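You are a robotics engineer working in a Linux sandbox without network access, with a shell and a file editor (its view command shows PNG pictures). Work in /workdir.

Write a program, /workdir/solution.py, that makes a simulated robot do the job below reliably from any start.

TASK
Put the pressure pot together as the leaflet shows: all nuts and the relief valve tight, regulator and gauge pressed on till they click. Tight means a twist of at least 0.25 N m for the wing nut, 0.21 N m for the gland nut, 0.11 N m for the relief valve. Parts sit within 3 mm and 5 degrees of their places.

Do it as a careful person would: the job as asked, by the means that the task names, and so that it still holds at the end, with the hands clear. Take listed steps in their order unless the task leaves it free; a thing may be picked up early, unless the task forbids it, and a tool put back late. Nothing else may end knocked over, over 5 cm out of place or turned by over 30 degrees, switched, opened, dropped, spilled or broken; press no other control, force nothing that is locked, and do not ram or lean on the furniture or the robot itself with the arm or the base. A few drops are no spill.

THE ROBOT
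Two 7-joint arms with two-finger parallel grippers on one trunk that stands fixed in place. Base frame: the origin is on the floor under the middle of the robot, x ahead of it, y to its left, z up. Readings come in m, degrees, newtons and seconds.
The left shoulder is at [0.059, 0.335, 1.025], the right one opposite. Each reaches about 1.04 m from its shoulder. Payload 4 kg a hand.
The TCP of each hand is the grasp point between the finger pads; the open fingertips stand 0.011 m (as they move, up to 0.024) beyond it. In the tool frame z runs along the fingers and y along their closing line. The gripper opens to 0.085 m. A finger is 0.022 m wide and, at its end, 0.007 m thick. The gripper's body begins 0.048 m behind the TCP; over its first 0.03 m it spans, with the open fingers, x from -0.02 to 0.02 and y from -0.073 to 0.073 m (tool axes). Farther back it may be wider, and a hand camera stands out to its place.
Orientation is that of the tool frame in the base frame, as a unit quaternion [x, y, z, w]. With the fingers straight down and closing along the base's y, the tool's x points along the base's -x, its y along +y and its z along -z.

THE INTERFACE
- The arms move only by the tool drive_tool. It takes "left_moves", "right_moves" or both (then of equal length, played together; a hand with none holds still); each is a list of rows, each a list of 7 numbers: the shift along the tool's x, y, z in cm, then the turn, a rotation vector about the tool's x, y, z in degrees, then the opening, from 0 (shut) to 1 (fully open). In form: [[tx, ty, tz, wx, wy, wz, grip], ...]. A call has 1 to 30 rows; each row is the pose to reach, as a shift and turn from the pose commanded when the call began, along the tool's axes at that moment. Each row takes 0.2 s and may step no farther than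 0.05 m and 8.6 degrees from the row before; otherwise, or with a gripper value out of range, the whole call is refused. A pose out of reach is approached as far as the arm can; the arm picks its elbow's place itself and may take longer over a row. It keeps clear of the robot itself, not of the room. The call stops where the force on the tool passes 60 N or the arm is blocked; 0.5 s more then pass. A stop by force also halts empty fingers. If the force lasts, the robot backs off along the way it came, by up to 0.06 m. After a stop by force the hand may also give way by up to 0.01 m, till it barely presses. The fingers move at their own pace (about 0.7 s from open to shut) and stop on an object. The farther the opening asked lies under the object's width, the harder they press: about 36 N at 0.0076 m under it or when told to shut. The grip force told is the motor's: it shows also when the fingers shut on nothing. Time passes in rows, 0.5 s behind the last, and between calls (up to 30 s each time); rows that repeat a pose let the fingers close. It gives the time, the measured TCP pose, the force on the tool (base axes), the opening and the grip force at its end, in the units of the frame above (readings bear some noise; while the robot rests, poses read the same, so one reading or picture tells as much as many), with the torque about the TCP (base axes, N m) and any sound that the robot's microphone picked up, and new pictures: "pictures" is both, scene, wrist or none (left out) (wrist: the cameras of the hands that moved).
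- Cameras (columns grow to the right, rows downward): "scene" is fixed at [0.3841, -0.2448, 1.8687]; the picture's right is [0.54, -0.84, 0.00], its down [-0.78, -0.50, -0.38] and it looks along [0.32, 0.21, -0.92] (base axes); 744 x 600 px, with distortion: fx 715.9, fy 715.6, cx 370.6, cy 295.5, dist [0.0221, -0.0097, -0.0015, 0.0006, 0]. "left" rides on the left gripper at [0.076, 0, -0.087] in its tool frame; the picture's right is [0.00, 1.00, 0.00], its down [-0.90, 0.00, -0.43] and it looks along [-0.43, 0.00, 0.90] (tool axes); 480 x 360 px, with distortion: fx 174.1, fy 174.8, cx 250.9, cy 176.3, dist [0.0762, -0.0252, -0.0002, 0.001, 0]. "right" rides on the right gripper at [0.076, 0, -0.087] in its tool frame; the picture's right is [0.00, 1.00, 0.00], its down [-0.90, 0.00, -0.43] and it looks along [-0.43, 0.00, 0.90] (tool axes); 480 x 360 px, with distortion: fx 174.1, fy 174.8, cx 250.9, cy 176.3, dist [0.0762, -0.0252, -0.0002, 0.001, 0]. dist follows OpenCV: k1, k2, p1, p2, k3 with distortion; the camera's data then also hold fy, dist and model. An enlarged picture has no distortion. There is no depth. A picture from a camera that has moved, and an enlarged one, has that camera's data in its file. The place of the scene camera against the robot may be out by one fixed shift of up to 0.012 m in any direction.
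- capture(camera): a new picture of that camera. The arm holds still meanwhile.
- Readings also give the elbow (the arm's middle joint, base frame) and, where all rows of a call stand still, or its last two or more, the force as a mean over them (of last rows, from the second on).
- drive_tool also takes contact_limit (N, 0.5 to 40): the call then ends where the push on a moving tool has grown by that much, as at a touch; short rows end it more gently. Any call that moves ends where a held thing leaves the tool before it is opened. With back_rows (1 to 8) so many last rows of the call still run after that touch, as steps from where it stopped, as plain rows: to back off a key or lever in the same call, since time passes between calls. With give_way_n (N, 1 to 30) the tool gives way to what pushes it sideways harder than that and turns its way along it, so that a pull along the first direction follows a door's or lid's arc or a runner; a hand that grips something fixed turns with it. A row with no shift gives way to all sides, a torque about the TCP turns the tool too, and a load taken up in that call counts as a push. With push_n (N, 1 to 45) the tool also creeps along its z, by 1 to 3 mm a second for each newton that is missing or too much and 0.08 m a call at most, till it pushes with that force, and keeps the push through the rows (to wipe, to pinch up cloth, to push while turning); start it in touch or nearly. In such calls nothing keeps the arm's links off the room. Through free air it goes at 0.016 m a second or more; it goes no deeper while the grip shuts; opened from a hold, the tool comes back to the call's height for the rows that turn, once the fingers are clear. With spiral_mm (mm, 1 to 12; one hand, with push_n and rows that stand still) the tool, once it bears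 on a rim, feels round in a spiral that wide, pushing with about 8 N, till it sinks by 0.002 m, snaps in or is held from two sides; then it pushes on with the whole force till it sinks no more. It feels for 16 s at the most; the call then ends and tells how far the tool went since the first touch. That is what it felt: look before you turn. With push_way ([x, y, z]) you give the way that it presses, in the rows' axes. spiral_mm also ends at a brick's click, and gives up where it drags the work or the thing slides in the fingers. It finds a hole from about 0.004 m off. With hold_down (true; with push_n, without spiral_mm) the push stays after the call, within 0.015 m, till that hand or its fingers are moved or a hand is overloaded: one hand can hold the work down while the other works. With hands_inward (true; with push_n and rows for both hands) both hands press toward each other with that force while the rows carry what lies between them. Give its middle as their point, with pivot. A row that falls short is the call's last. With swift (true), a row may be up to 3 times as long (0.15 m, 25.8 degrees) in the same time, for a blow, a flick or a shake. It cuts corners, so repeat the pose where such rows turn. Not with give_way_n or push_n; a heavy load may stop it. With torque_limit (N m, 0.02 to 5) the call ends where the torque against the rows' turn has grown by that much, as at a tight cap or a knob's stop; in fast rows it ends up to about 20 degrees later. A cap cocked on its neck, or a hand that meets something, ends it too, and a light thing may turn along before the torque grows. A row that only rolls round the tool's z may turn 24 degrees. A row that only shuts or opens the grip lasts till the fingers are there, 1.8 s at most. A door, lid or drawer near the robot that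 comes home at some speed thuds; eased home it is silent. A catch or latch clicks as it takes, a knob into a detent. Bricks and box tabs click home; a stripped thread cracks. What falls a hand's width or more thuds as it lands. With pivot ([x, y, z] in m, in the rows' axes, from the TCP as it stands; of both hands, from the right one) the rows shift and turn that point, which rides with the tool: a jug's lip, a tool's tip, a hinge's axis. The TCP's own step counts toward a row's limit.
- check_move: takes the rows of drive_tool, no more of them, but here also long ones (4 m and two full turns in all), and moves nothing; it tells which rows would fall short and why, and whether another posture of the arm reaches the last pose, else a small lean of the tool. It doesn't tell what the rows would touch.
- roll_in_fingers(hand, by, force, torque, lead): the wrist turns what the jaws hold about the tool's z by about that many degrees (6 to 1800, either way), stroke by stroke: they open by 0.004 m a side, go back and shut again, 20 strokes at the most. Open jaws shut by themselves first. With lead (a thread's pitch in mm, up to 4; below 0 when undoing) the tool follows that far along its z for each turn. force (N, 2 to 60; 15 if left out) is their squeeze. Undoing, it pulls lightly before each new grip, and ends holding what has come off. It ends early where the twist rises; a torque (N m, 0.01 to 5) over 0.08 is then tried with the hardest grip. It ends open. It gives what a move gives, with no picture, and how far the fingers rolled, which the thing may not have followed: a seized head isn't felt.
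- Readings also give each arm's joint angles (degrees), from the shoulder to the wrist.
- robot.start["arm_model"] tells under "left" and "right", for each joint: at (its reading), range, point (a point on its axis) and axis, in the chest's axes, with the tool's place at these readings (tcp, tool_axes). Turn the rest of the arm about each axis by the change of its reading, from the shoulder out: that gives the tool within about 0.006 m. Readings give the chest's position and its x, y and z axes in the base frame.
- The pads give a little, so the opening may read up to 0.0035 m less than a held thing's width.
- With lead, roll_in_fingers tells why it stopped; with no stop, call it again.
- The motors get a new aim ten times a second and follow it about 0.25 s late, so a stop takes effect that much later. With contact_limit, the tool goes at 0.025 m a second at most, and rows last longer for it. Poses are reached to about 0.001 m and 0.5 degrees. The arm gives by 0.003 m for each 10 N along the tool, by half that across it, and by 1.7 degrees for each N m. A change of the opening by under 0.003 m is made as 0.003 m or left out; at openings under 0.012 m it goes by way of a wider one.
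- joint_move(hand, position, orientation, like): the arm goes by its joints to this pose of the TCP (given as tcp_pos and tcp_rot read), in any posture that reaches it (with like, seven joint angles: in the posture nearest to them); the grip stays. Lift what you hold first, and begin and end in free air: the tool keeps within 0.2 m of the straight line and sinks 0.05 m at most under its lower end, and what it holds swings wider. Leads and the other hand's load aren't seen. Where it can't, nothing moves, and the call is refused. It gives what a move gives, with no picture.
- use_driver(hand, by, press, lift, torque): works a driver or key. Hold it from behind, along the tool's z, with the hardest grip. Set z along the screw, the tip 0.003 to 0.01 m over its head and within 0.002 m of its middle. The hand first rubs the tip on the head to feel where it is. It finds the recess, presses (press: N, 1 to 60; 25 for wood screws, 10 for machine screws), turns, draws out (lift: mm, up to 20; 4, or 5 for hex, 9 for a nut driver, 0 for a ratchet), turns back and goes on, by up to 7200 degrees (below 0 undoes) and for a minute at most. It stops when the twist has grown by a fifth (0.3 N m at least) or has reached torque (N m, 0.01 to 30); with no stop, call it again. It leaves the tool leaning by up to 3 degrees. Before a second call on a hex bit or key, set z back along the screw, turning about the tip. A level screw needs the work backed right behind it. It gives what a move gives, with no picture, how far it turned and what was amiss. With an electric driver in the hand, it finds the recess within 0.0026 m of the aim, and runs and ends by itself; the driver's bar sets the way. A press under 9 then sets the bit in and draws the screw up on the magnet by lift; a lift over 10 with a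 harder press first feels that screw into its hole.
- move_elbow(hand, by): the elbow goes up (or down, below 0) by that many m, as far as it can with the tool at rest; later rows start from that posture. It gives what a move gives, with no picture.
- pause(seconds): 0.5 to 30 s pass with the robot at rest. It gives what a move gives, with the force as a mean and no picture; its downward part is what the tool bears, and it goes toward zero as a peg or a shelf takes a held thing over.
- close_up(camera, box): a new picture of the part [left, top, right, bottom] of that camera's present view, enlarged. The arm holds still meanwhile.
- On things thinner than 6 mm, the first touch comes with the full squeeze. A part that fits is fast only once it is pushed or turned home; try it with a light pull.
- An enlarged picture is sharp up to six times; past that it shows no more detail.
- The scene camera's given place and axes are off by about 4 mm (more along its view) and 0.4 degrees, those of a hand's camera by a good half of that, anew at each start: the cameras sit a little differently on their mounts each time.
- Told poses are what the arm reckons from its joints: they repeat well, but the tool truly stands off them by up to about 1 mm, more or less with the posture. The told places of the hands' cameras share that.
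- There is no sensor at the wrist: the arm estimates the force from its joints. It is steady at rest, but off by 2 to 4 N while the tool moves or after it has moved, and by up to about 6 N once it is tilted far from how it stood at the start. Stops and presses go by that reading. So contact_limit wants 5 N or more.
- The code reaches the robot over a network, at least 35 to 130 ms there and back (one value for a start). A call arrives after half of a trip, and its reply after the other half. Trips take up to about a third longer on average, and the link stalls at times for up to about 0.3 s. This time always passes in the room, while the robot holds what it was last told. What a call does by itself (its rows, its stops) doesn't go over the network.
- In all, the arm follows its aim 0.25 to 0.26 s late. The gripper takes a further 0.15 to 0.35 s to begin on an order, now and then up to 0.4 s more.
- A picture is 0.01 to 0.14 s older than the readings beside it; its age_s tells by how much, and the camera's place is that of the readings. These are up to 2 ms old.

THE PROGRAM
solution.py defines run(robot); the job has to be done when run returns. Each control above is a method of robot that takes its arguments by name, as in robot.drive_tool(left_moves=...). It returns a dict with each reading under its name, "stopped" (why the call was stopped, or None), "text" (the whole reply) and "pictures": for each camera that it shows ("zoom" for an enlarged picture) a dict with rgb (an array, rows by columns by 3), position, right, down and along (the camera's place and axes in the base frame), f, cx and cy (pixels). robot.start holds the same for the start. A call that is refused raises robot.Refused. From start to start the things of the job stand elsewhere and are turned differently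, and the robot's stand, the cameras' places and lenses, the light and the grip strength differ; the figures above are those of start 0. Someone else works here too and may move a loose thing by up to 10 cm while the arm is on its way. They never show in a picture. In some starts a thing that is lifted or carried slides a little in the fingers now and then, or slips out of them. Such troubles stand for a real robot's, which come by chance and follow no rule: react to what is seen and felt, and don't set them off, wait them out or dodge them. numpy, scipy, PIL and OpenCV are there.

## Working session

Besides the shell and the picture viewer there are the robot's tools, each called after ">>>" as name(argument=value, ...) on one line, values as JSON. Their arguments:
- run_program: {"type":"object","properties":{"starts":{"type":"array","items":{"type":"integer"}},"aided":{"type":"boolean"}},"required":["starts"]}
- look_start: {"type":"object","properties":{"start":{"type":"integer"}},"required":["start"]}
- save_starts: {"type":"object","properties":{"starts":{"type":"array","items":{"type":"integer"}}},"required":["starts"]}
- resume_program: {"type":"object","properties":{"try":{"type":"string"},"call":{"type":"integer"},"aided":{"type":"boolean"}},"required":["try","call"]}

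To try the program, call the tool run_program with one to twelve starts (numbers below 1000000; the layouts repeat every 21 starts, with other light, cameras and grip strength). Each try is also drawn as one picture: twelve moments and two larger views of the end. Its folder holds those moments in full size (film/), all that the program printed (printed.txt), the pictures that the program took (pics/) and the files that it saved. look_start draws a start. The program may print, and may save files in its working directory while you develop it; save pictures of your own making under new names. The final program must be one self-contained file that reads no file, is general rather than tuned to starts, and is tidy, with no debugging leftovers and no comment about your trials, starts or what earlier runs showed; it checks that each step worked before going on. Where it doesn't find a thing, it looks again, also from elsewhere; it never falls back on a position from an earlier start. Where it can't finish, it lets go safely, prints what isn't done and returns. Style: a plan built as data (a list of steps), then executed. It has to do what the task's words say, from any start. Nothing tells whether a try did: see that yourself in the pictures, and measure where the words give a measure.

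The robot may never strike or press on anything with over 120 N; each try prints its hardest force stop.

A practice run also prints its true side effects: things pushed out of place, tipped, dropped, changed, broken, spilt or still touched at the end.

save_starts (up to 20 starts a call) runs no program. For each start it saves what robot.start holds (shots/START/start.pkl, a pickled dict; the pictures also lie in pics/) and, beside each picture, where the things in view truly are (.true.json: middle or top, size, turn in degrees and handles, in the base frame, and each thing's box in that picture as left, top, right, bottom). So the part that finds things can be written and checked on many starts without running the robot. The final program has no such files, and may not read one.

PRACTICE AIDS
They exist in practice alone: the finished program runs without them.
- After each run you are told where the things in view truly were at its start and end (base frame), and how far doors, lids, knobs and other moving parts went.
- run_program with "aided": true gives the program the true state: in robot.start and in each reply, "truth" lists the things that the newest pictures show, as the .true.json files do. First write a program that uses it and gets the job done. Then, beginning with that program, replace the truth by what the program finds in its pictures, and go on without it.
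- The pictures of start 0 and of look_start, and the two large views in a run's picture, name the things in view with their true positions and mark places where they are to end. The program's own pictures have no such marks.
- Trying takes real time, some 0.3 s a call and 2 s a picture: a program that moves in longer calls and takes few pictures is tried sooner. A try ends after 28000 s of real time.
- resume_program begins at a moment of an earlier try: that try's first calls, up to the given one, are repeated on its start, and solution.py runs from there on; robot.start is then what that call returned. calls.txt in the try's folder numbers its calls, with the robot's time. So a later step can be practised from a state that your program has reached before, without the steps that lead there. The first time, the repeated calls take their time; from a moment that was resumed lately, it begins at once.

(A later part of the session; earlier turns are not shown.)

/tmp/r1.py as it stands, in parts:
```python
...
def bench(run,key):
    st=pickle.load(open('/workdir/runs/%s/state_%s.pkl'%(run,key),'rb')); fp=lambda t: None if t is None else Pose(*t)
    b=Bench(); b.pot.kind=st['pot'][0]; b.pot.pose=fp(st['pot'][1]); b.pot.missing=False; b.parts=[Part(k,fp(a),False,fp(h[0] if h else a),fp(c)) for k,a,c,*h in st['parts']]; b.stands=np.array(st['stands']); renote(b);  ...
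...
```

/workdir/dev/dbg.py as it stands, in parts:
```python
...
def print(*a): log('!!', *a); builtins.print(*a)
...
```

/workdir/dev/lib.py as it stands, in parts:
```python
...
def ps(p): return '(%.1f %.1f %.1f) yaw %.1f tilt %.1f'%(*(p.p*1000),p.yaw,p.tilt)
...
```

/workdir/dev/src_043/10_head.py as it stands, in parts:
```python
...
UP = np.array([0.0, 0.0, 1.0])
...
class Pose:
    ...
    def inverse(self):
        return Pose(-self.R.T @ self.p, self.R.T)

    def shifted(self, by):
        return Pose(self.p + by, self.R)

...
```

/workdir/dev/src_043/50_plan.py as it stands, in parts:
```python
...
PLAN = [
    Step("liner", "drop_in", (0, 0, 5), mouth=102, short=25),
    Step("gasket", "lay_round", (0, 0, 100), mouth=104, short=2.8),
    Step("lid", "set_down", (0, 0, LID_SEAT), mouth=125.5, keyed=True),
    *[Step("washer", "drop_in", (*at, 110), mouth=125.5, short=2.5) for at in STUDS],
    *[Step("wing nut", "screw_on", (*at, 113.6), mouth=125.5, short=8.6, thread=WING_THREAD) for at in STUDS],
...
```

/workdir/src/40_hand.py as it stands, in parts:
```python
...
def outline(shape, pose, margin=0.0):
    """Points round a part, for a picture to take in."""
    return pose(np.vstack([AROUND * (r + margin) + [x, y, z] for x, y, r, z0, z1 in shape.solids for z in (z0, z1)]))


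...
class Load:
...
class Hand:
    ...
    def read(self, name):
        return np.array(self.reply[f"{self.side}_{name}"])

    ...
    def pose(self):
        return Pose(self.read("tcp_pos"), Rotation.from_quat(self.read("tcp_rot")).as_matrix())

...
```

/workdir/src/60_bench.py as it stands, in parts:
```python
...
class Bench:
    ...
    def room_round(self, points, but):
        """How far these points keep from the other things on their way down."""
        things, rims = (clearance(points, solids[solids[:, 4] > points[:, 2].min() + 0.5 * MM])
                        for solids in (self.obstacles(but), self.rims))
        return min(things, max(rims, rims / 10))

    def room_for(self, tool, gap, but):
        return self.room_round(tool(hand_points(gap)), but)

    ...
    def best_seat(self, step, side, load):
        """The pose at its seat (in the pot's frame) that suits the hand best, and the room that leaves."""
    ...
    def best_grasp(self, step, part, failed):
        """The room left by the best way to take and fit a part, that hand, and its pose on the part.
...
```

```bash
cd /workdir; cat > /tmp/n2.py <<'E'
exec(open('/tmp/r1.py').read().split("if __name__")[0])
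b=bench('035_start134',12); step=PLAN[12]; p=[p for p in b.parts if p.kind=='gauge'][0]
print(ps(p.pose),ps(p.home),ps(b.pot.pose),[(q.kind,ps(q.pose)) for q in b.parts if q.pose and not q.seat])
room,side,g=b.best_grasp(step,p,[]); ld=Load(p,g.inverse(),0.041); print(room,b.best_seat(step,side,ld)[0],b.room_for(p.pose@g,0.051,p),b.room_round(outline(p.shape,p.pose.shifted(UP*0.05)),p))
E
OMP_NUM_THREADS=1 python3 /tmp/n2.py; grep -n "^> pick gauge" -A8 runs/035_start134/log.txt | cut -c1-140
```

```text
(568.4 67.1 748.0) yaw 0.0 tilt 0.0 (568.4 67.1 748.0) yaw 0.0 tilt 0.0 (585.7 -41.3 739.6) yaw -25.4 tilt 0.0 [('gauge', '(568.4 67.1 748.0) yaw 0.0 tilt 0.0'), ('regulator', '(570.6 127.0 748.0) yaw 0.0 tilt 0.0')]
-0.005595340182511996 0.018698507600627023 0.002870548429941791 -0.005595340182511996
885:> pick gauge
886-> draw_pot gauge
887-  #928 t1576 l n15  (360.3 430.5 1029.7) yaw179.8 ln0.4 F -0 1 -0 Mz -0.11 gap26.4/0 q108,21 
888-  #929 t1580 r n13  (568.3 -50.3 975.6) yaw-150.9 ln10.0 F 0 -0 0 Mz -0.13 gap84.8/0 q75,-11 
889-  scan 0.96
890-  fit141 locate closed pot (586.0 -41.7 739.6) yaw -25.5 tilt 0.0 q0.93 d+0.3-0.3+0.0 TRUE+0.0-0.3+0.4 y+0 t0
891-  fit142 sight closed pot (586.0 -41.7 740.0) yaw -25.5 tilt 0.0 q0.93 d+0.0-0.0+0.0 TRUE+0.0-0.3+0.0 y+0 t0
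892-  #932 t1588 r n19  (586.1 -42.3 955.8) yaw-25.5 ln0.2 F -0 -1 2 Mz -0.06 gap38.4/0 q56,106 
893-  #933 t1589 r n1  (586.3 -41.5 936.1) yaw-25.7 ln0.2 F 1 -0 2 Mz 0.03 gap38.4/0 q58,105 
```

>>> run_program(starts=[168,169,170,171,172,173,174,175,176,177,178,179], aided=true)

```text
start 168: the program ran to its end; ended at 1721 s after 1009 calls; force stops 0; side effects: none; picture: runs/044_start168/film.png
truly, at the start (base frame, m): pressure pot middle [0.706, -0.014, 0.803], turned -100.0 degrees; pot liner middle [0.755, -0.214, 0.787], turned -103.0 degrees; lid gasket middle [0.812, -0.411, 0.754], turned -69.0 degrees; pot lid middle [0.787, 0.264, 0.757], turned -114.0 degrees; pick-up tube middle [0.569, 0.38, 0.824], turned -90.0 degrees; clamp washer middle [0.554, -0.224, 0.758], turned -83.0 degrees; clamp washer middle [0.561, -0.289, 0.758], turned -83.0 degrees; clamp washer middle [0.568, -0.354, 0.758], turned -83.0 degrees; wing nut middle [0.608, -0.218, 0.758], turned -83.0 degrees; wing nut middle [0.616, -0.283, 0.758], turned -83.0 degrees; wing nut middle [0.623, -0.347, 0.758], turned -83.0 degrees; gland nut middle [0.569, 0.317, 0.756], turned -90.0 degrees; relief valve middle [0.569, 0.265, 0.766], turned -90.0 degrees; air regulator middle [0.568, 0.217, 0.777], turned -90.0 degrees; air gauge middle [0.568, 0.15, 0.766], turned -90.0 degrees; fittings block middle [0.569, 0.26, 0.762], turned -90.0 degrees
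truly, at the end (base frame, m): pressure pot middle [0.572, -0.002, 0.803], turned -139.0 degrees; pot liner middle [0.572, -0.003, 0.792], turned -58.0 degrees; lid gasket middle [0.571, -0.002, 0.842], turned -148.0 degrees; pot lid middle [0.572, -0.003, 0.861], turned -140.0 degrees; pick-up tube middle [0.572, -0.004, 0.832], turned -125.0 degrees; clamp washer middle [0.626, -0.066, 0.852], turned -105.0 degrees; clamp washer middle [0.599, 0.076, 0.852], turned -80.0 degrees; clamp washer middle [0.491, -0.017, 0.852], turned -91.0 degrees; wing nut middle [0.626, -0.065, 0.864], turned 140.0 degrees; wing nut middle [0.599, 0.076, 0.864], turned 102.0 degrees; wing nut middle [0.49, -0.018, 0.864], turned 51.0 degrees; gland nut middle [0.572, -0.003, 0.878], turned 5.0 degrees; relief valve middle [0.542, 0.032, 0.876], turned -50.0 degrees; air regulator middle [0.621, 0.007, 0.887], turned -138.0 degrees; air gauge middle [0.558, -0.046, 0.876], turned -140.0 degrees; fittings block middle [0.569, 0.26, 0.762], turned -90.0 degrees
trouble: the wing nut isn't where it was
trouble: there is no room to take the wing nut

start 169: the program ran to its end; ended at 1806 s after 1109 calls; force stops 0; side effects: none; picture: runs/044_start169/film.png
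truly, at the start (base frame, m): pressure pot middle [0.672, -0.01, 0.803], turned -75.0 degrees; pot liner middle [0.815, -0.222, 0.787], turned -91.0 degrees; lid gasket middle [0.789, -0.395, 0.754], turned -97.0 degrees; pot lid middle [0.779, 0.258, 0.757], turned -88.0 degrees; pick-up tube middle [0.626, 0.429, 0.824], turned -94.0 degrees; clamp washer middle [0.557, -0.217, 0.758], turned -80.0 degrees; clamp washer middle [0.569, -0.281, 0.758], turned -80.0 degrees; clamp washer middle [0.581, -0.345, 0.758], turned -80.0 degrees; wing nut middle [0.612, -0.207, 0.758], turned -80.0 degrees; wing nut middle [0.623, -0.271, 0.758], turned -80.0 degrees; wing nut middle [0.635, -0.335, 0.758], turned -80.0 degrees; gland nut middle [0.622, 0.366, 0.756], turned -94.0 degrees; relief valve middle [0.618, 0.314, 0.766], turned -94.0 degrees; air regulator middle [0.615, 0.266, 0.777], turned -94.0 degrees; air gauge middle [0.611, 0.199, 0.766], turned -94.0 degrees; fittings block middle [0.618, 0.309, 0.762], turned -94.0 degrees
truly, at the end (base frame, m): pressure pot middle [0.567, -0.022, 0.803], turned -112.0 degrees; pot liner middle [0.567, -0.021, 0.792], turned -127.0 degrees; lid gasket middle [0.566, -0.022, 0.842], turned -118.0 degrees; pot lid middle [0.568, -0.022, 0.861], turned -112.0 degrees; pick-up tube middle [0.568, -0.022, 0.832], turned -155.0 degrees; clamp washer middle [0.644, -0.053, 0.852], turned -111.0 degrees; clamp washer middle [0.555, 0.059, 0.852], turned -66.0 degrees; clamp washer middle [0.502, -0.073, 0.852], turned -82.0 degrees; wing nut middle [0.644, -0.053, 0.864], turned 156.0 degrees; wing nut middle [0.555, 0.06, 0.864], turned 67.0 degrees; wing nut middle [0.502, -0.074, 0.864], turned 15.0 degrees; gland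 nut middle [0.568, -0.022, 0.878], turned -121.0 degrees; relief valve middle [0.525, -0.005, 0.876], turned -101.0 degrees; air regulator middle [0.606, 0.011, 0.887], turned -110.0 degrees; air gauge middle [0.576, -0.066, 0.876], turned -113.0 degrees; fittings block middle [0.618, 0.309, 0.762], turned -94.0 degrees
trouble: the regulator slid in the fingers
trouble: the regulator slid in the fingers
trouble: the regulator slipped out of the fingers

start 170: the program ran to its end; ended at 1594 s after 967 calls; force stops 0; side effects: none; picture: runs/044_start170/film.png
truly, at the start (base frame, m): pressure pot middle [0.684, -0.013, 0.803], turned -80.0 degrees; pot liner middle [0.776, -0.209, 0.787], turned -93.0 degrees; lid gasket middle [0.811, -0.389, 0.754], turned -100.0 degrees; pot lid middle [0.774, 0.227, 0.757], turned -79.0 degrees; pick-up tube middle [0.598, 0.385, 0.824], turned -104.0 degrees; clamp washer middle [0.555, -0.216, 0.758], turned -98.0 degrees; clamp washer middle [0.546, -0.281, 0.758], turned -98.0 degrees; clamp washer middle [0.537, -0.345, 0.758], turned -98.0 degrees; wing nut middle [0.609, -0.224, 0.758], turned -98.0 degrees; wing nut middle [0.6, -0.288, 0.758], turned -98.0 degrees; wing nut middle [0.591, -0.353, 0.758], turned -98.0 degrees; gland nut middle [0.583, 0.324, 0.756], turned -104.0 degrees; relief valve middle [0.571, 0.274, 0.766], turned -104.0 degrees; air regulator middle [0.559, 0.226, 0.777], turned -104.0 degrees; air gauge middle [0.543, 0.162, 0.766], turned -104.0 degrees; fittings block middle [0.569, 0.269, 0.762], turned -104.0 degrees
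truly, at the end (base frame, m): pressure pot middle [0.562, -0.012, 0.803], turned -135.0 degrees; pot liner middle [0.561, -0.013, 0.792], turned -64.0 degrees; lid gasket middle [0.561, -0.012, 0.842], turned -175.0 degrees; pot lid middle [0.562, -0.013, 0.861], turned -135.0 degrees; pick-up tube middle [0.562, -0.013, 0.832], turned -149.0 degrees; clamp washer middle [0.62, -0.071, 0.852], turned -141.0 degrees; clamp washer middle [0.584, 0.068, 0.852], turned -116.0 degrees; clamp washer middle [0.482, -0.034, 0.852], turned -131.0 degrees; wing nut middle [0.62, -0.071, 0.864], turned 122.0 degrees; wing nut middle [0.584, 0.068, 0.864], turned -101.0 degrees; wing nut middle [0.482, -0.033, 0.864], turned -142.0 degrees; gland nut middle [0.562, -0.013, 0.878], turned -143.0 degrees; relief valve middle [0.53, 0.02, 0.876], turned -135.0 degrees; air regulator middle [0.611, 0.001, 0.887], turned -134.0 degrees; air gauge middle [0.552, -0.057, 0.876], turned -136.0 degrees; fittings block middle [0.569, 0.269, 0.762], turned -104.0 degrees

start 171: the program ran to its end; ended at 76 s after 43 calls; force stops 0; side effects: none; picture: runs/044_start171/film.png
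truly, at the start (base frame, m): pressure pot middle [0.68, 0.002, 0.803], turned -86.0 degrees; pot liner middle [0.784, -0.181, 0.787], turned -91.0 degrees; lid gasket middle [0.773, -0.396, 0.754], turned -89.0 degrees; pot lid middle [0.773, 0.281, 0.757], turned -106.0 degrees; pick-up tube middle [0.587, 0.424, 0.824], turned -93.0 degrees; clamp washer middle [0.581, -0.189, 0.758], turned -85.0 degrees; clamp washer middle [0.587, -0.254, 0.758], turned -85.0 degrees; clamp washer middle [0.592, -0.319, 0.758], turned -85.0 degrees; wing nut middle [0.636, -0.185, 0.758], turned -85.0 degrees; wing nut middle [0.642, -0.249, 0.758], turned -85.0 degrees; wing nut middle [0.647, -0.314, 0.758], turned -85.0 degrees; gland nut middle [0.584, 0.361, 0.756], turned -93.0 degrees; relief valve middle [0.581, 0.309, 0.766], turned -93.0 degrees; air regulator middle [0.579, 0.261, 0.777], turned -93.0 degrees; air gauge middle [0.575, 0.194, 0.766], turned -93.0 degrees; nut board middle [0.615, -0.252, 0.748], turned -85.0 degrees
truly, at the end (base frame, m): pressure pot middle [0.68, 0.002, 0.803], turned -86.0 degrees; pot liner middle [0.784, -0.181, 0.787], turned -91.0 degrees; lid gasket middle [0.773, -0.396, 0.754], turned -89.0 degrees; pot lid middle [0.773, 0.281, 0.757], turned -106.0 degrees; pick-up tube middle [0.587, 0.424, 0.824], turned -93.0 degrees; clamp washer middle [0.581, -0.189, 0.758], turned -85.0 degrees; clamp washer middle [0.587, -0.254, 0.758], turned -85.0 degrees; clamp washer middle [0.592, -0.319, 0.758], turned -85.0 degrees; wing nut middle [0.636, -0.185, 0.758], turned -85.0 degrees; wing nut middle [0.642, -0.249, 0.758], turned -85.0 degrees; wing nut middle [0.647, -0.314, 0.758], turned -85.0 degrees; gland nut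 middle [0.584, 0.361, 0.756], turned -93.0 degrees; relief valve middle [0.581, 0.309, 0.766], turned -93.0 degrees; air regulator middle [0.579, 0.261, 0.777], turned -93.0 degrees; air gauge middle [0.575, 0.194, 0.766], turned -93.0 degrees; fittings block middle [0.581, 0.304, 0.762], turned -93.0 degrees
FAILED

start 172: the program ran to its end; ended at 1677 s after 1070 calls; force stops 0; side effects: none; picture: runs/044_start172/film.png
truly, at the start (base frame, m): pressure pot middle [0.679, -0.015, 0.803], turned -84.0 degrees; pot liner middle [0.783, -0.222, 0.787], turned -90.0 degrees; lid gasket middle [0.793, -0.406, 0.754], turned -92.0 degrees; pot lid middle [0.768, 0.297, 0.757], turned -83.0 degrees; pick-up tube middle [0.542, 0.419, 0.824], turned -81.0 degrees; clamp washer middle [0.587, -0.198, 0.758], turned -91.0 degrees; clamp washer middle [0.586, -0.263, 0.758], turned -91.0 degrees; clamp washer middle [0.586, -0.328, 0.758], turned -91.0 degrees; wing nut middle [0.642, -0.198, 0.758], turned -91.0 degrees; wing nut middle [0.641, -0.263, 0.758], turned -91.0 degrees; wing nut middle [0.641, -0.328, 0.758], turned -91.0 degrees; gland nut middle [0.552, 0.357, 0.756], turned -81.0 degrees; relief valve middle [0.56, 0.306, 0.766], turned -81.0 degrees; air regulator middle [0.567, 0.258, 0.777], turned -81.0 degrees; air gauge middle [0.577, 0.192, 0.766], turned -81.0 degrees; nut board middle [0.614, -0.263, 0.748], turned -91.0 degrees
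truly, at the end (base frame, m): pressure pot middle [0.563, -0.017, 0.803], turned -119.0 degrees; pot liner middle [0.562, -0.017, 0.792], turned -90.0 degrees; lid gasket middle [0.562, -0.016, 0.842], turned -45.0 degrees; pot lid middle [0.563, -0.018, 0.861], turned -119.0 degrees; pick-up tube middle [0.563, -0.017, 0.832], turned -125.0 degrees; clamp washer middle [0.636, -0.057, 0.852], turned -103.0 degrees; clamp washer middle [0.561, 0.067, 0.852], turned -117.0 degrees; clamp washer middle [0.492, -0.06, 0.852], turned -88.0 degrees; wing nut middle [0.636, -0.056, 0.864], turned 168.0 degrees; wing nut middle [0.561, 0.066, 0.864], turned -116.0 degrees; wing nut middle [0.492, -0.06, 0.864], turned -153.0 degrees; gland nut middle [0.563, -0.018, 0.878], turned 1.0 degrees; relief valve middle [0.523, 0.004, 0.876], turned -35.0 degrees; air regulator middle [0.605, 0.01, 0.887], turned -118.0 degrees; air gauge middle [0.566, -0.062, 0.876], turned -119.0 degrees; fittings block middle [0.56, 0.301, 0.762], turned -81.0 degrees
trouble: the washer slid in the fingers

start 173: the program ran to its end; ended at 1728 s after 1028 calls; force stops 0; side effects: none; picture: runs/044_start173/film.png
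truly, at the start (base frame, m): pressure pot middle [0.672, -0.011, 0.803], turned -89.0 degrees; pot liner middle [0.763, -0.197, 0.787], turned -95.0 degrees; lid gasket middle [0.779, -0.389, 0.754], turned -94.0 degrees; pot lid middle [0.826, 0.274, 0.757], turned -88.0 degrees; pick-up tube middle [0.637, 0.436, 0.824], turned -98.0 degrees; clamp washer middle [0.58, -0.198, 0.758], turned -94.0 degrees; clamp washer middle [0.576, -0.263, 0.758], turned -94.0 degrees; clamp washer middle [0.571, -0.328, 0.758], turned -94.0 degrees; wing nut middle [0.635, -0.202, 0.758], turned -94.0 degrees; wing nut middle [0.631, -0.267, 0.758], turned -94.0 degrees; wing nut middle [0.626, -0.332, 0.758], turned -94.0 degrees; gland nut middle [0.628, 0.373, 0.756], turned -98.0 degrees; relief valve middle [0.621, 0.322, 0.766], turned -98.0 degrees; air regulator middle [0.614, 0.274, 0.777], turned -98.0 degrees; air gauge middle [0.604, 0.208, 0.766], turned -98.0 degrees; nut board middle [0.604, -0.265, 0.748], turned -94.0 degrees
truly, at the end (base frame, m): pressure pot middle [0.574, -0.012, 0.803], turned -103.0 degrees; pot liner middle [0.575, -0.013, 0.792], turned -15.0 degrees; lid gasket middle [0.575, -0.012, 0.842], turned -32.0 degrees; pot lid middle [0.574, -0.012, 0.861], turned -103.0 degrees; pick-up tube middle [0.575, -0.012, 0.832], turned -141.0 degrees; clamp washer middle [0.656, -0.031, 0.852], turned -88.0 degrees; clamp washer middle [0.55, 0.067, 0.852], turned -77.0 degrees; clamp washer middle [0.518, -0.073, 0.852], turned -78.0 degrees; wing nut middle [0.655, -0.03, 0.864], turned -172.0 degrees; wing nut middle [0.55, 0.067, 0.864], turned -112.0 degrees; wing nut middle [0.518, -0.073, 0.864], turned -142.0 degrees; gland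 nut middle [0.574, -0.012, 0.878], turned -104.0 degrees; relief valve middle [0.53, -0.002, 0.876], turned -96.0 degrees; air regulator middle [0.608, 0.026, 0.887], turned -101.0 degrees; air gauge middle [0.589, -0.054, 0.876], turned -103.0 degrees; fittings block middle [0.62, 0.317, 0.762], turned -98.0 degrees

start 174: the program ran to its end; ended at 1680 s after 1042 calls; force stops 0; side effects: none; picture: runs/044_start174/film.png
truly, at the start (base frame, m): pressure pot middle [0.692, -0.007, 0.803], turned -92.0 degrees; pot liner middle [0.755, -0.208, 0.787], turned -79.0 degrees; lid gasket middle [0.768, -0.389, 0.754], turned -99.0 degrees; pot lid middle [0.775, 0.247, 0.757], turned -69.0 degrees; pick-up tube middle [0.564, 0.419, 0.824], turned -82.0 degrees; clamp washer middle [0.527, -0.22, 0.758], turned -84.0 degrees; clamp washer middle [0.534, -0.284, 0.758], turned -84.0 degrees; clamp washer middle [0.54, -0.349, 0.758], turned -84.0 degrees; wing nut middle [0.582, -0.214, 0.758], turned -84.0 degrees; wing nut middle [0.588, -0.279, 0.758], turned -84.0 degrees; wing nut middle [0.595, -0.344, 0.758], turned -84.0 degrees; gland nut middle [0.573, 0.357, 0.756], turned -82.0 degrees; relief valve middle [0.58, 0.305, 0.766], turned -82.0 degrees; air regulator middle [0.587, 0.257, 0.777], turned -82.0 degrees; air gauge middle [0.597, 0.191, 0.766], turned -82.0 degrees; nut board middle [0.561, -0.282, 0.748], turned -84.0 degrees
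truly, at the end (base frame, m): pressure pot middle [0.58, 0.0, 0.803], turned -113.0 degrees; pot liner middle [0.581, 0.0, 0.792], turned -39.0 degrees; lid gasket middle [0.579, 0.0, 0.842], turned -61.0 degrees; pot lid middle [0.58, 0.0, 0.861], turned -113.0 degrees; pick-up tube middle [0.58, 0.0, 0.832], turned -135.0 degrees; clamp washer middle [0.657, -0.033, 0.852], turned -96.0 degrees; clamp washer middle [0.57, 0.082, 0.852], turned -60.0 degrees; clamp washer middle [0.514, -0.05, 0.852], turned -75.0 degrees; wing nut middle [0.657, -0.033, 0.864], turned 158.0 degrees; wing nut middle [0.57, 0.082, 0.864], turned -76.0 degrees; wing nut middle [0.514, -0.051, 0.864], turned 46.0 degrees; gland nut middle [0.58, 0.0, 0.878], turned -8.0 degrees; relief valve middle [0.538, 0.018, 0.876], turned -30.0 degrees; air regulator middle [0.62, 0.031, 0.887], turned -112.0 degrees; air gauge middle [0.587, -0.045, 0.876], turned -113.0 degrees; fittings block middle [0.581, 0.3, 0.762], turned -82.0 degrees
trouble: the liner isn't where it was

start 175: the program ran to its end; ended at 1577 s after 946 calls; force stops 0; side effects: none; picture: runs/044_start175/film.png
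truly, at the start (base frame, m): pressure pot middle [0.755, 0.026, 0.803], turned -98.0 degrees; pot liner middle [0.746, -0.209, 0.787], turned -91.0 degrees; lid gasket middle [0.766, -0.397, 0.754], turned -107.0 degrees; pot lid middle [0.78, 0.272, 0.757], turned -95.0 degrees; pick-up tube middle [0.613, 0.431, 0.824], turned -97.0 degrees; clamp washer middle [0.552, -0.163, 0.758], turned -99.0 degrees; clamp washer middle [0.542, -0.228, 0.758], turned -99.0 degrees; clamp washer middle [0.531, -0.292, 0.758], turned -99.0 degrees; wing nut middle [0.607, -0.172, 0.758], turned -99.0 degrees; wing nut middle [0.596, -0.237, 0.758], turned -99.0 degrees; wing nut middle [0.585, -0.301, 0.758], turned -99.0 degrees; gland nut middle [0.605, 0.369, 0.756], turned -97.0 degrees; relief valve middle [0.598, 0.317, 0.766], turned -97.0 degrees; air regulator middle [0.592, 0.269, 0.777], turned -97.0 degrees; air gauge middle [0.583, 0.203, 0.766], turned -97.0 degrees; nut board middle [0.569, -0.232, 0.748], turned -99.0 degrees
truly, at the end (base frame, m): pressure pot middle [0.561, 0.001, 0.803], turned -147.0 degrees; pot liner middle [0.56, 0.0, 0.792], turned -86.0 degrees; lid gasket middle [0.561, 0.002, 0.842], turned -105.0 degrees; pot lid middle [0.561, 0.0, 0.861], turned -147.0 degrees; pick-up tube middle [0.56, 0.0, 0.832], turned -155.0 degrees; clamp washer middle [0.606, -0.069, 0.852], turned -144.0 degrees; clamp washer middle [0.599, 0.075, 0.852], turned 99.0 degrees; clamp washer middle [0.479, -0.003, 0.852], turned -115.0 degrees; wing nut middle [0.606, -0.069, 0.864], turned 140.0 degrees; wing nut middle [0.599, 0.075, 0.864], turned -85.0 degrees; wing nut middle [0.478, -0.003, 0.864], turned -134.0 degrees; gland nut middle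 [0.561, 0.0, 0.878], turned -118.0 degrees; relief valve middle [0.536, 0.039, 0.876], turned -139.0 degrees; air regulator middle [0.611, 0.004, 0.887], turned -146.0 degrees; air gauge middle [0.542, -0.041, 0.876], turned -147.0 degrees; fittings block middle [0.597, 0.312, 0.762], turned -97.0 degrees

start 176: the program ran to its end; ended at 1699 s after 965 calls; force stops 0; side effects: none; picture: runs/044_start176/film.png
truly, at the start (base frame, m): pressure pot middle [0.743, -0.023, 0.803], turned -87.0 degrees; pot liner middle [0.768, -0.204, 0.787], turned -87.0 degrees; lid gasket middle [0.787, -0.411, 0.754], turned -67.0 degrees; pot lid middle [0.747, 0.299, 0.757], turned -93.0 degrees; pick-up tube middle [0.579, 0.296, 0.824], turned -92.0 degrees; clamp washer middle [0.527, -0.168, 0.758], turned -88.0 degrees; clamp washer middle [0.529, -0.233, 0.758], turned -88.0 degrees; clamp washer middle [0.531, -0.298, 0.758], turned -88.0 degrees; wing nut middle [0.582, -0.166, 0.758], turned -88.0 degrees; wing nut middle [0.584, -0.231, 0.758], turned -88.0 degrees; wing nut middle [0.586, -0.296, 0.758], turned -88.0 degrees; gland nut middle [0.576, 0.233, 0.756], turned -92.0 degrees; relief valve middle [0.574, 0.181, 0.766], turned -92.0 degrees; air regulator middle [0.572, 0.132, 0.777], turned -92.0 degrees; air gauge middle [0.569, 0.066, 0.766], turned -92.0 degrees; fittings block middle [0.574, 0.176, 0.762], turned -92.0 degrees
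truly, at the end (base frame, m): pressure pot middle [0.659, -0.118, 0.803], turned -123.0 degrees; pot liner middle [0.659, -0.118, 0.792], turned -49.0 degrees; lid gasket middle [0.658, -0.117, 0.842], turned -101.0 degrees; pot lid middle [0.659, -0.118, 0.861], turned -123.0 degrees; pick-up tube middle [0.659, -0.118, 0.832], turned -141.0 degrees; clamp washer middle [0.728, -0.163, 0.852], turned 0.0 degrees; clamp washer middle [0.664, -0.035, 0.852], turned 80.0 degrees; clamp washer middle [0.585, -0.154, 0.852], turned -93.0 degrees; wing nut middle [0.728, -0.163, 0.864], turned -29.0 degrees; wing nut middle [0.664, -0.035, 0.864], turned -82.0 degrees; wing nut middle [0.585, -0.155, 0.864], turned -146.0 degrees; gland nut middle [0.659, -0.118, 0.878], turned -11.0 degrees; relief valve middle [0.621, -0.093, 0.876], turned -36.0 degrees; air regulator middle [0.704, -0.094, 0.887], turned -122.0 degrees; air gauge middle [0.659, -0.163, 0.876], turned -124.0 degrees; nut board middle [0.559, -0.265, 0.748], turned -100.0 degrees

start 177: the program ran to its end; ended at 1780 s after 1050 calls; force stops 0; side effects: none; picture: runs/044_start177/film.png
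truly, at the start (base frame, m): pressure pot middle [0.694, -0.022, 0.803], turned -97.0 degrees; pot liner middle [0.809, -0.222, 0.787], turned -91.0 degrees; lid gasket middle [0.773, -0.397, 0.754], turned -96.0 degrees; pot lid middle [0.77, 0.244, 0.757], turned -91.0 degrees; pick-up tube middle [0.569, 0.377, 0.824], turned -87.0 degrees; clamp washer middle [0.579, -0.189, 0.758], turned -102.0 degrees; clamp washer middle [0.566, -0.253, 0.758], turned -102.0 degrees; clamp washer middle [0.553, -0.316, 0.758], turned -102.0 degrees; wing nut middle [0.633, -0.2, 0.758], turned -102.0 degrees; wing nut middle [0.62, -0.264, 0.758], turned -102.0 degrees; wing nut middle [0.607, -0.327, 0.758], turned -102.0 degrees; gland nut middle [0.573, 0.314, 0.756], turned -87.0 degrees; relief valve middle [0.576, 0.262, 0.766], turned -87.0 degrees; air regulator middle [0.578, 0.214, 0.777], turned -87.0 degrees; air gauge middle [0.582, 0.148, 0.766], turned -87.0 degrees; fittings block middle [0.576, 0.257, 0.762], turned -87.0 degrees
truly, at the end (base frame, m): pressure pot middle [0.566, -0.003, 0.803], turned -145.0 degrees; pot liner middle [0.566, -0.001, 0.792], turned -133.0 degrees; lid gasket middle [0.565, -0.002, 0.842], turned -77.0 degrees; pot lid middle [0.567, -0.003, 0.861], turned -145.0 degrees; pick-up tube middle [0.566, -0.003, 0.832], turned -142.0 degrees; clamp washer middle [0.614, -0.072, 0.852], turned -141.0 degrees; clamp washer middle [0.601, 0.072, 0.852], turned -129.0 degrees; clamp washer middle [0.484, -0.01, 0.852], turned -124.0 degrees; wing nut middle [0.613, -0.071, 0.864], turned 133.0 degrees; wing nut middle [0.602, 0.072, 0.864], turned -85.0 degrees; wing nut middle [0.483, -0.01, 0.864], turned -150.0 degrees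; gland nut middle [0.567, -0.003, 0.878], turned -31.0 degrees; relief valve middle [0.541, 0.035, 0.876], turned -67.0 degrees; air regulator middle [0.617, 0.002, 0.887], turned -145.0 degrees; air gauge middle [0.549, -0.044, 0.876], turned -146.0 degrees; fittings block middle [0.576, 0.257, 0.762], turned -87.0 degrees
trouble: the liner isn't where it was
trouble: the wing nut slid in the fingers
trouble: the regulator slid in the fingers
trouble: the regulator slid in the fingers

start 178: the program ran to its end; ended at 1598 s after 962 calls; force stops 0; side effects: none; picture: runs/044_start178/film.png
truly, at the start (base frame, m): pressure pot middle [0.753, 0.031, 0.803], turned -83.0 degrees; pot liner middle [0.754, -0.217, 0.787], turned -90.0 degrees; lid gasket middle [0.797, -0.394, 0.754], turned -94.0 degrees; pot lid middle [0.763, 0.289, 0.757], turned -91.0 degrees; pick-up tube middle [0.546, 0.333, 0.824], turned -91.0 degrees; clamp washer middle [0.577, -0.196, 0.758], turned -88.0 degrees; clamp washer middle [0.58, -0.261, 0.758], turned -88.0 degrees; clamp washer middle [0.582, -0.326, 0.758], turned -88.0 degrees; wing nut middle [0.632, -0.194, 0.758], turned -88.0 degrees; wing nut middle [0.635, -0.259, 0.758], turned -88.0 degrees; wing nut middle [0.637, -0.324, 0.758], turned -88.0 degrees; gland nut middle [0.544, 0.27, 0.756], turned -91.0 degrees; relief valve middle [0.543, 0.218, 0.766], turned -91.0 degrees; air regulator middle [0.542, 0.169, 0.777], turned -91.0 degrees; air gauge middle [0.54, 0.103, 0.766], turned -91.0 degrees; nut board middle [0.608, -0.26, 0.748], turned -88.0 degrees
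truly, at the end (base frame, m): pressure pot middle [0.557, -0.018, 0.803], turned -124.0 degrees; pot liner middle [0.557, -0.018, 0.792], turned -98.0 degrees; lid gasket middle [0.557, -0.018, 0.842], turned -172.0 degrees; pot lid middle [0.557, -0.019, 0.861], turned -124.0 degrees; pick-up tube middle [0.557, -0.019, 0.832], turned -140.0 degrees; clamp washer middle [0.627, -0.064, 0.852], turned -124.0 degrees; clamp washer middle [0.562, 0.064, 0.852], turned 122.0 degrees; clamp washer middle [0.483, -0.055, 0.852], turned -107.0 degrees; wing nut middle [0.626, -0.064, 0.864], turned 136.0 degrees; wing nut middle [0.562, 0.065, 0.864], turned -77.0 degrees; wing nut middle [0.483, -0.055, 0.864], turned 33.0 degrees; gland nut middle [0.557, -0.019, 0.878], turned -13.0 degrees; relief valve middle [0.519, 0.006, 0.876], turned -35.0 degrees; air regulator middle [0.602, 0.005, 0.887], turned -122.0 degrees; air gauge middle [0.556, -0.064, 0.876], turned -124.0 degrees; fittings block middle [0.543, 0.213, 0.762], turned -91.0 degrees
trouble: the liner isn't where it was

start 179: the program ran to its end; ended at 1877 s after 1171 calls; force stops 0; side effects: none; picture: runs/044_start179/film.png
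truly, at the start (base frame, m): pressure pot middle [0.674, -0.008, 0.803], turned -81.0 degrees; pot liner middle [0.768, -0.219, 0.787], turned -93.0 degrees; lid gasket middle [0.77, -0.38, 0.754], turned -90.0 degrees; pot lid middle [0.771, 0.297, 0.757], turned -67.0 degrees; pick-up tube middle [0.567, 0.395, 0.824], turned -94.0 degrees; clamp washer middle [0.579, -0.218, 0.758], turned -85.0 degrees; clamp washer middle [0.584, -0.282, 0.758], turned -85.0 degrees; clamp washer middle [0.589, -0.347, 0.758], turned -85.0 degrees; wing nut middle [0.634, -0.213, 0.758], turned -85.0 degrees; wing nut middle [0.639, -0.278, 0.758], turned -85.0 degrees; wing nut middle [0.644, -0.343, 0.758], turned -85.0 degrees; gland nut middle [0.563, 0.332, 0.756], turned -94.0 degrees; relief valve middle [0.56, 0.28, 0.766], turned -94.0 degrees; air regulator middle [0.557, 0.232, 0.777], turned -94.0 degrees; air gauge middle [0.552, 0.165, 0.766], turned -94.0 degrees; nut board middle [0.612, -0.28, 0.748], turned -85.0 degrees
truly, at the end (base frame, m): pressure pot middle [0.572, -0.016, 0.803], turned -95.0 degrees; pot liner middle [0.573, -0.018, 0.792], turned 8.0 degrees; lid gasket middle [0.571, -0.016, 0.842], turned -51.0 degrees; pot lid middle [0.572, -0.017, 0.861], turned -95.0 degrees; pick-up tube middle [0.572, -0.016, 0.832], turned -129.0 degrees; clamp washer middle [0.655, -0.024, 0.852], turned -94.0 degrees; clamp washer middle [0.537, 0.059, 0.852], turned -179.0 degrees; clamp washer middle [0.524, -0.084, 0.852], turned -79.0 degrees; wing nut middle [0.654, -0.023, 0.864], turned 166.0 degrees; wing nut middle [0.536, 0.059, 0.864], turned -73.0 degrees; wing nut middle [0.524, -0.085, 0.864], turned 45.0 degrees; gland nut middle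 [0.572, -0.017, 0.878], turned -107.0 degrees; relief valve middle [0.526, -0.013, 0.876], turned -83.0 degrees; air regulator middle [0.599, 0.026, 0.887], turned -94.0 degrees; air gauge middle [0.592, -0.057, 0.876], turned -96.0 degrees; fittings block middle [0.56, 0.275, 0.762], turned -94.0 degrees
trouble: the liner slipped out of the fingers
trouble: the liner isn't where it was
trouble: the liner isn't where it was
trouble: the liner doesn't go on
```

```bash
cd /workdir; cut -c1-230 runs/044_start171/log.txt | tail -50
```

```text
> search
  #1 t5 r n21  (431.4 -452.4 1027.5) yaw-156.7 ln0.0 F 0 1 0 Mz -0.03 gap85.3/0 q-15,13,96,43 
  #2 t6 r n5  (429.8 -500.8 1020.3) yaw179.8 ln0.1 F -1 1 2 Mz -0.02 gap85.3/0 q-17,15,94,28 
  #3 t11 l n21  (492.6 236.0 1070.2) yaw138.5 ln19.5 F -2 0 -1 Mz 0.14 gap85.3/0 q-4,6,99,20 
  #4 t14 l n8  (518.9 239.9 1058.3) yaw-180.0 ln25.7 F -2 3 -0 Mz -0.02 gap85.3/0 q0,6,104,-23 
  #11 t31 r n9  (518.9 -239.2 1058.8) yaw-179.8 ln25.3 F 0 -1 -0 Mz 0.08 gap85.3/0 q11,6,104,-20 
  assign pot 0.76 TRUE+0.8-2.1+0.0 y-1 t0 | next []
  assign liner 0.56 TRUE+1.6-4.5+0.0 y-0 t0 | next ['0.26 (728 -360)']
  assign gasket 0.93 TRUE-0.5-4.9+0.0 y+0 t0 | next []
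  assign lid 0.87 TRUE+1.4-2.5+0.0 y-1 t0 | next []
  assign washer 0.83 TRUE+1.4-3.8+0.0 y+0 t0 0.82 TRUE+0.1-4.3+0.0 y+0 t0 0.74 TRUE+1.3-499.9+0.0 y+0 t0 | next ['0.73 (580 -184)']
  assign wing nut 0.90 TRUE+1.5-3.8+0.0 y+0 t0 0.89 TRUE+1.2-4.5+0.0 y+0 t0 0.86 TRUE+0.6-4.2+0.0 y-0 t0 | next ['0.62 (604 523)']
  assign tube 0.55 TRUE+2.2-1.2+0.0 y-0 t0 | next ['0.29 (609 -243)']
  assign gland nut 0.81 TRUE+2.0-2.0+0.0 y-0 t0 | next []
  assign valve | next ['0.62 (579 311)']
  assign gauge 0.80 TRUE+1.3-1.8+0.0 y-3 t0 | next []
  assign regulator 0.76 TRUE+2.3-1.0+0.0 y-3 t0 | next ['0.13 (577 201)']
  #18 t47 l n6  (629.7 360.8 1058.5) yaw179.9 ln25.7 F -2 -1 -2 Mz 0.15 gap85.3/0 q-14,19,87,0 
  #24 t53 r n6  (628.4 -360.6 1058.7) yaw-179.9 ln25.3 F -1 1 -1 Mz -0.05 gap85.3/0 q-5,19,87,5 
  assign valve | next ['0.51 (579 310)']
  #30 t59 l n8  (468.8 159.9 1059.0) yaw-180.0 ln25.4 F -2 1 -0 Mz 0.16 gap85.3/0 q13,5,105,-42 
  #36 t66 r n8  (468.9 -159.7 1059.0) yaw-180.0 ln25.7 F -0 -2 0 Mz 0.05 gap85.3/0 q23,4,106,-41 
  assign valve | next ['0.80 (579 311)']
FAILED Traceback (most recent call last):
  File "solution.py", line 2216, in run
    else: job.prepare(); save_state(job,0,next=0)
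          ~~~~~~~~~~~^^
  File "solution.py", line 1601, in prepare
    self.search()
    ~~~~~~~~~~~^^
  File "solution.py", line 2173, in g
    try: return f(self, *a, **k)
                ~^^^^^^^^^^^^^^^
  File "solution.py", line 1509, in search
    raise Gone("can't find the " + ", ".join(part.kind for part in self.missing))
<run_path>.Gone: can't find the valve

  #42 t72 r n11  (429.4 -499.8 1019.8) yaw179.9 ln0.3 F -0 0 0 Mz -0.15 gap85.3/0 q-14,15,94,29 
  #43 t76 l n11  (429.8 500.1 1020.1) yaw-179.9 ln0.1 F -2 -1 -1 Mz -0.05 gap85.3/0 q-24,15,94,25 
```

```bash
cd /workdir; grep -n "^> draw_pot\|sight closed pot\|sight pot\|^> pick" runs/044_start176/log.txt | cut -c1-150; echo; grep -n "^!!" -B6 -A12 runs/044_start168/log.txt | cut -c1-170 | head -80
```

```text
17:> draw_pot
22:  fit2 sight pot (744.9 -24.4 740.0) yaw 3.1 tilt 0.0 q0.80 d-0.3+0.1+0.0 TRUE-1.9+1.4+0.0 y-0 t0
27:  fit4 sight pot (744.6 -25.0 740.0) yaw 3.1 tilt 0.0 q0.85 d+0.2-0.0+0.0 TRUE-1.6+2.0+0.0 y-0 t0
36:  fit6 sight pot (597.3 -42.9 740.0) yaw 0.9 tilt 0.0 q0.86 d-0.0-0.0+0.0 TRUE-2.3+0.9+0.0 y+0 t0
57:> pick liner
96:> pick gasket
140:> pick lid
193:> pick washer
230:> pick washer
266:> pick washer
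303:> pick wing nut
404:> pick wing nut
494:> pick wing nut
588:> pick tube
625:> pick gland nut
698:> pick valve
836:> pick gauge
837:> draw_pot gauge
842:  fit135 sight closed pot (592.6 -43.8 740.0) yaw -27.3 tilt 0.0 q0.90 d+0.0-0.0+0.0 TRUE-0.6+0.8+0.0 y+0 t0
847:  fit137 sight closed pot (593.2 -44.1 740.0) yaw -27.2 tilt 0.0 q0.86 d+0.0-0.0+0.0 TRUE-1.2+1.1+0.0 y+0 t0
857:  fit139 sight closed pot (659.5 -118.3 740.0) yaw -33.3 tilt 0.0 q0.89 d+0.0-0.0+0.0 TRUE-0.5+0.3+0.0 y+0 t0
913:> pick regulator

494-> pick wing nut
495-  #479 t855 r n21  (620.8 -327.2 926.5) yaw105.1 ln0.3 F 1 2 2 Mz 0.00 gap27.3/0 q1,40,71,-74 
496-  #480 t856 r n1  (623.4 -347.4 926.6) yaw97.1 ln0.3 F 3 2 2 Mz -0.15 gap27.3/0 q-0,40,71,-80 
497-  #481 t858 r n5  (622.7 -347.7 834.1) yaw97.2 ln0.4 F 2 1 2 Mz -0.11 gap27.3/0 q0,46,78,-79 
498-  scan 0.04
499-  fit93 locate wing nut (631.7 -361.6 747.7) yaw -82.5 tilt 0.0 q0.05 d-0.5-0.1-0.3 TRUE-40.7+60.6+0.3 y+66 t0
500:!! trouble: the wing nut isn't where it was
501-> recover
502-> search
503-  #484 t863 r n16  (493.1 -348.5 1008.5) yaw179.9 ln25.2 F 0 2 -1 Mz -0.16 gap84.7/0 q-23,5,115,2 
504-  cands wing nut 0.91 (593 -302 754) t0; wing nut 0.44 (593 -302 755) t19; wing nut 0.27 (644 -310 756) t20; wing nut 0.25 (641 -285 756) t20;
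505-> examine wing nut 
506-  #487 t869 r n8  (593.0 -301.3 833.5) yaw-176.6 ln0.4 F 1 1 0 Mz -0.12 gap84.7/0 q-7,44,85,-10 
507-  #490 t874 r n14  (593.1 -302.4 832.7) yaw93.4 ln0.2 F 2 1 0 Mz 0.03 gap84.7/0 q7,43,85,-84 
508-  #493 t880 r n21  (593.6 -301.6 834.0) yaw-109.7 ln0.2 F 0 1 -0 Mz 0.11 gap84.7/0 q-16,48,84,46 
509-  #494 t881 r n5  (593.2 -301.7 833.1) yaw-86.3 ln0.2 F 3 2 -0 Mz -0.04 gap84.7/0 q-18,49,84,65 
510-  made out wing nut q0.74 (591.3 -302.1 748.4) yaw -16.2 tilt 0.0 TRUE-0.3+1.1+0.1 t0
511-  fit94 make_out wing nut (591.3 -302.1 748.4) yaw -16.2 tilt 0.0 q0.74 d+0.0+0.0+0.0 TRUE-0.3+1.1-0.4 y-1 t0
512-> screw_on wing nut
--
514-> draw_pot wing nut
515-  #497 t890 r n5  (592.7 -301.5 926.1) yaw-86.4 ln0.1 F 1 1 1 Mz -0.18 gap84.7/0 q-20,43,77,69 
516-  #498 t893 r n11  (551.4 -6.5 977.4) yaw-146.3 ln10.1 F 1 -1 -0 Mz -0.17 gap84.7/0 q18,37,73,-13 
517-  scan 0.97
518-  fit95 locate closed pot (567.4 3.6 740.1) yaw -34.4 tilt 0.0 q0.89 d-0.4-0.5+0.1 TRUE-1.4+0.4-0.1 y+0 t0
519-  fit96 sight closed pot (567.4 3.6 740.0) yaw -34.4 tilt 0.0 q0.89 d-0.0+0.0+0.0 TRUE-1.4+0.4+0.0 y+0 t0
520:!! trouble: there is no room to take the wing nut
521-> recover
522-> search
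523-  #501 t900 r n9  (468.8 -303.3 1009.5) yaw179.9 ln25.3 F 3 1 1 Mz -0.29 gap84.7/0 q-11,1,119,-9 
524-  cands wing nut 0.92 (593 -302 754) t0; wing nut 0.91 (593 -302 754) t0; wing nut 0.89 (593 -302 754) t0; wing nut 0.88 (593 -302 754) t0;
525-> examine wing nut 
526-  #504 t905 r n8  (593.7 -302.3 832.8) yaw-176.2 ln0.0 F 2 1 -0 Mz 0.03 gap84.7/0 q-6,44,84,-9 
527-  #507 t910 r n14  (593.3 -302.5 833.0) yaw93.4 ln0.2 F 1 -0 0 Mz -0.05 gap84.7/0 q8,43,85,-84 
528-  #510 t916 r n21  (593.1 -302.8 833.7) yaw-110.0 ln0.3 F 1 1 1 Mz -0.13 gap84.7/0 q-15,47,84,46 
529-  #511 t917 r n5  (593.3 -302.9 833.4) yaw-86.4 ln0.0 F 1 0 0 Mz -0.12 gap84.7/0 q-18,49,84,66 
530-  made out wing nut q0.76 (591.6 -302.0 748.6) yaw -16.5 tilt 0.0 TRUE-0.6+1.0-0.1 t0
531-  fit97 make_out wing nut (591.6 -302.0 748.6) yaw -16.5 tilt 0.0 q0.76 d+0.0+0.0+0.0 TRUE-0.6+1.0-0.6 y-0 t0
532-> screw_on wing nut
```

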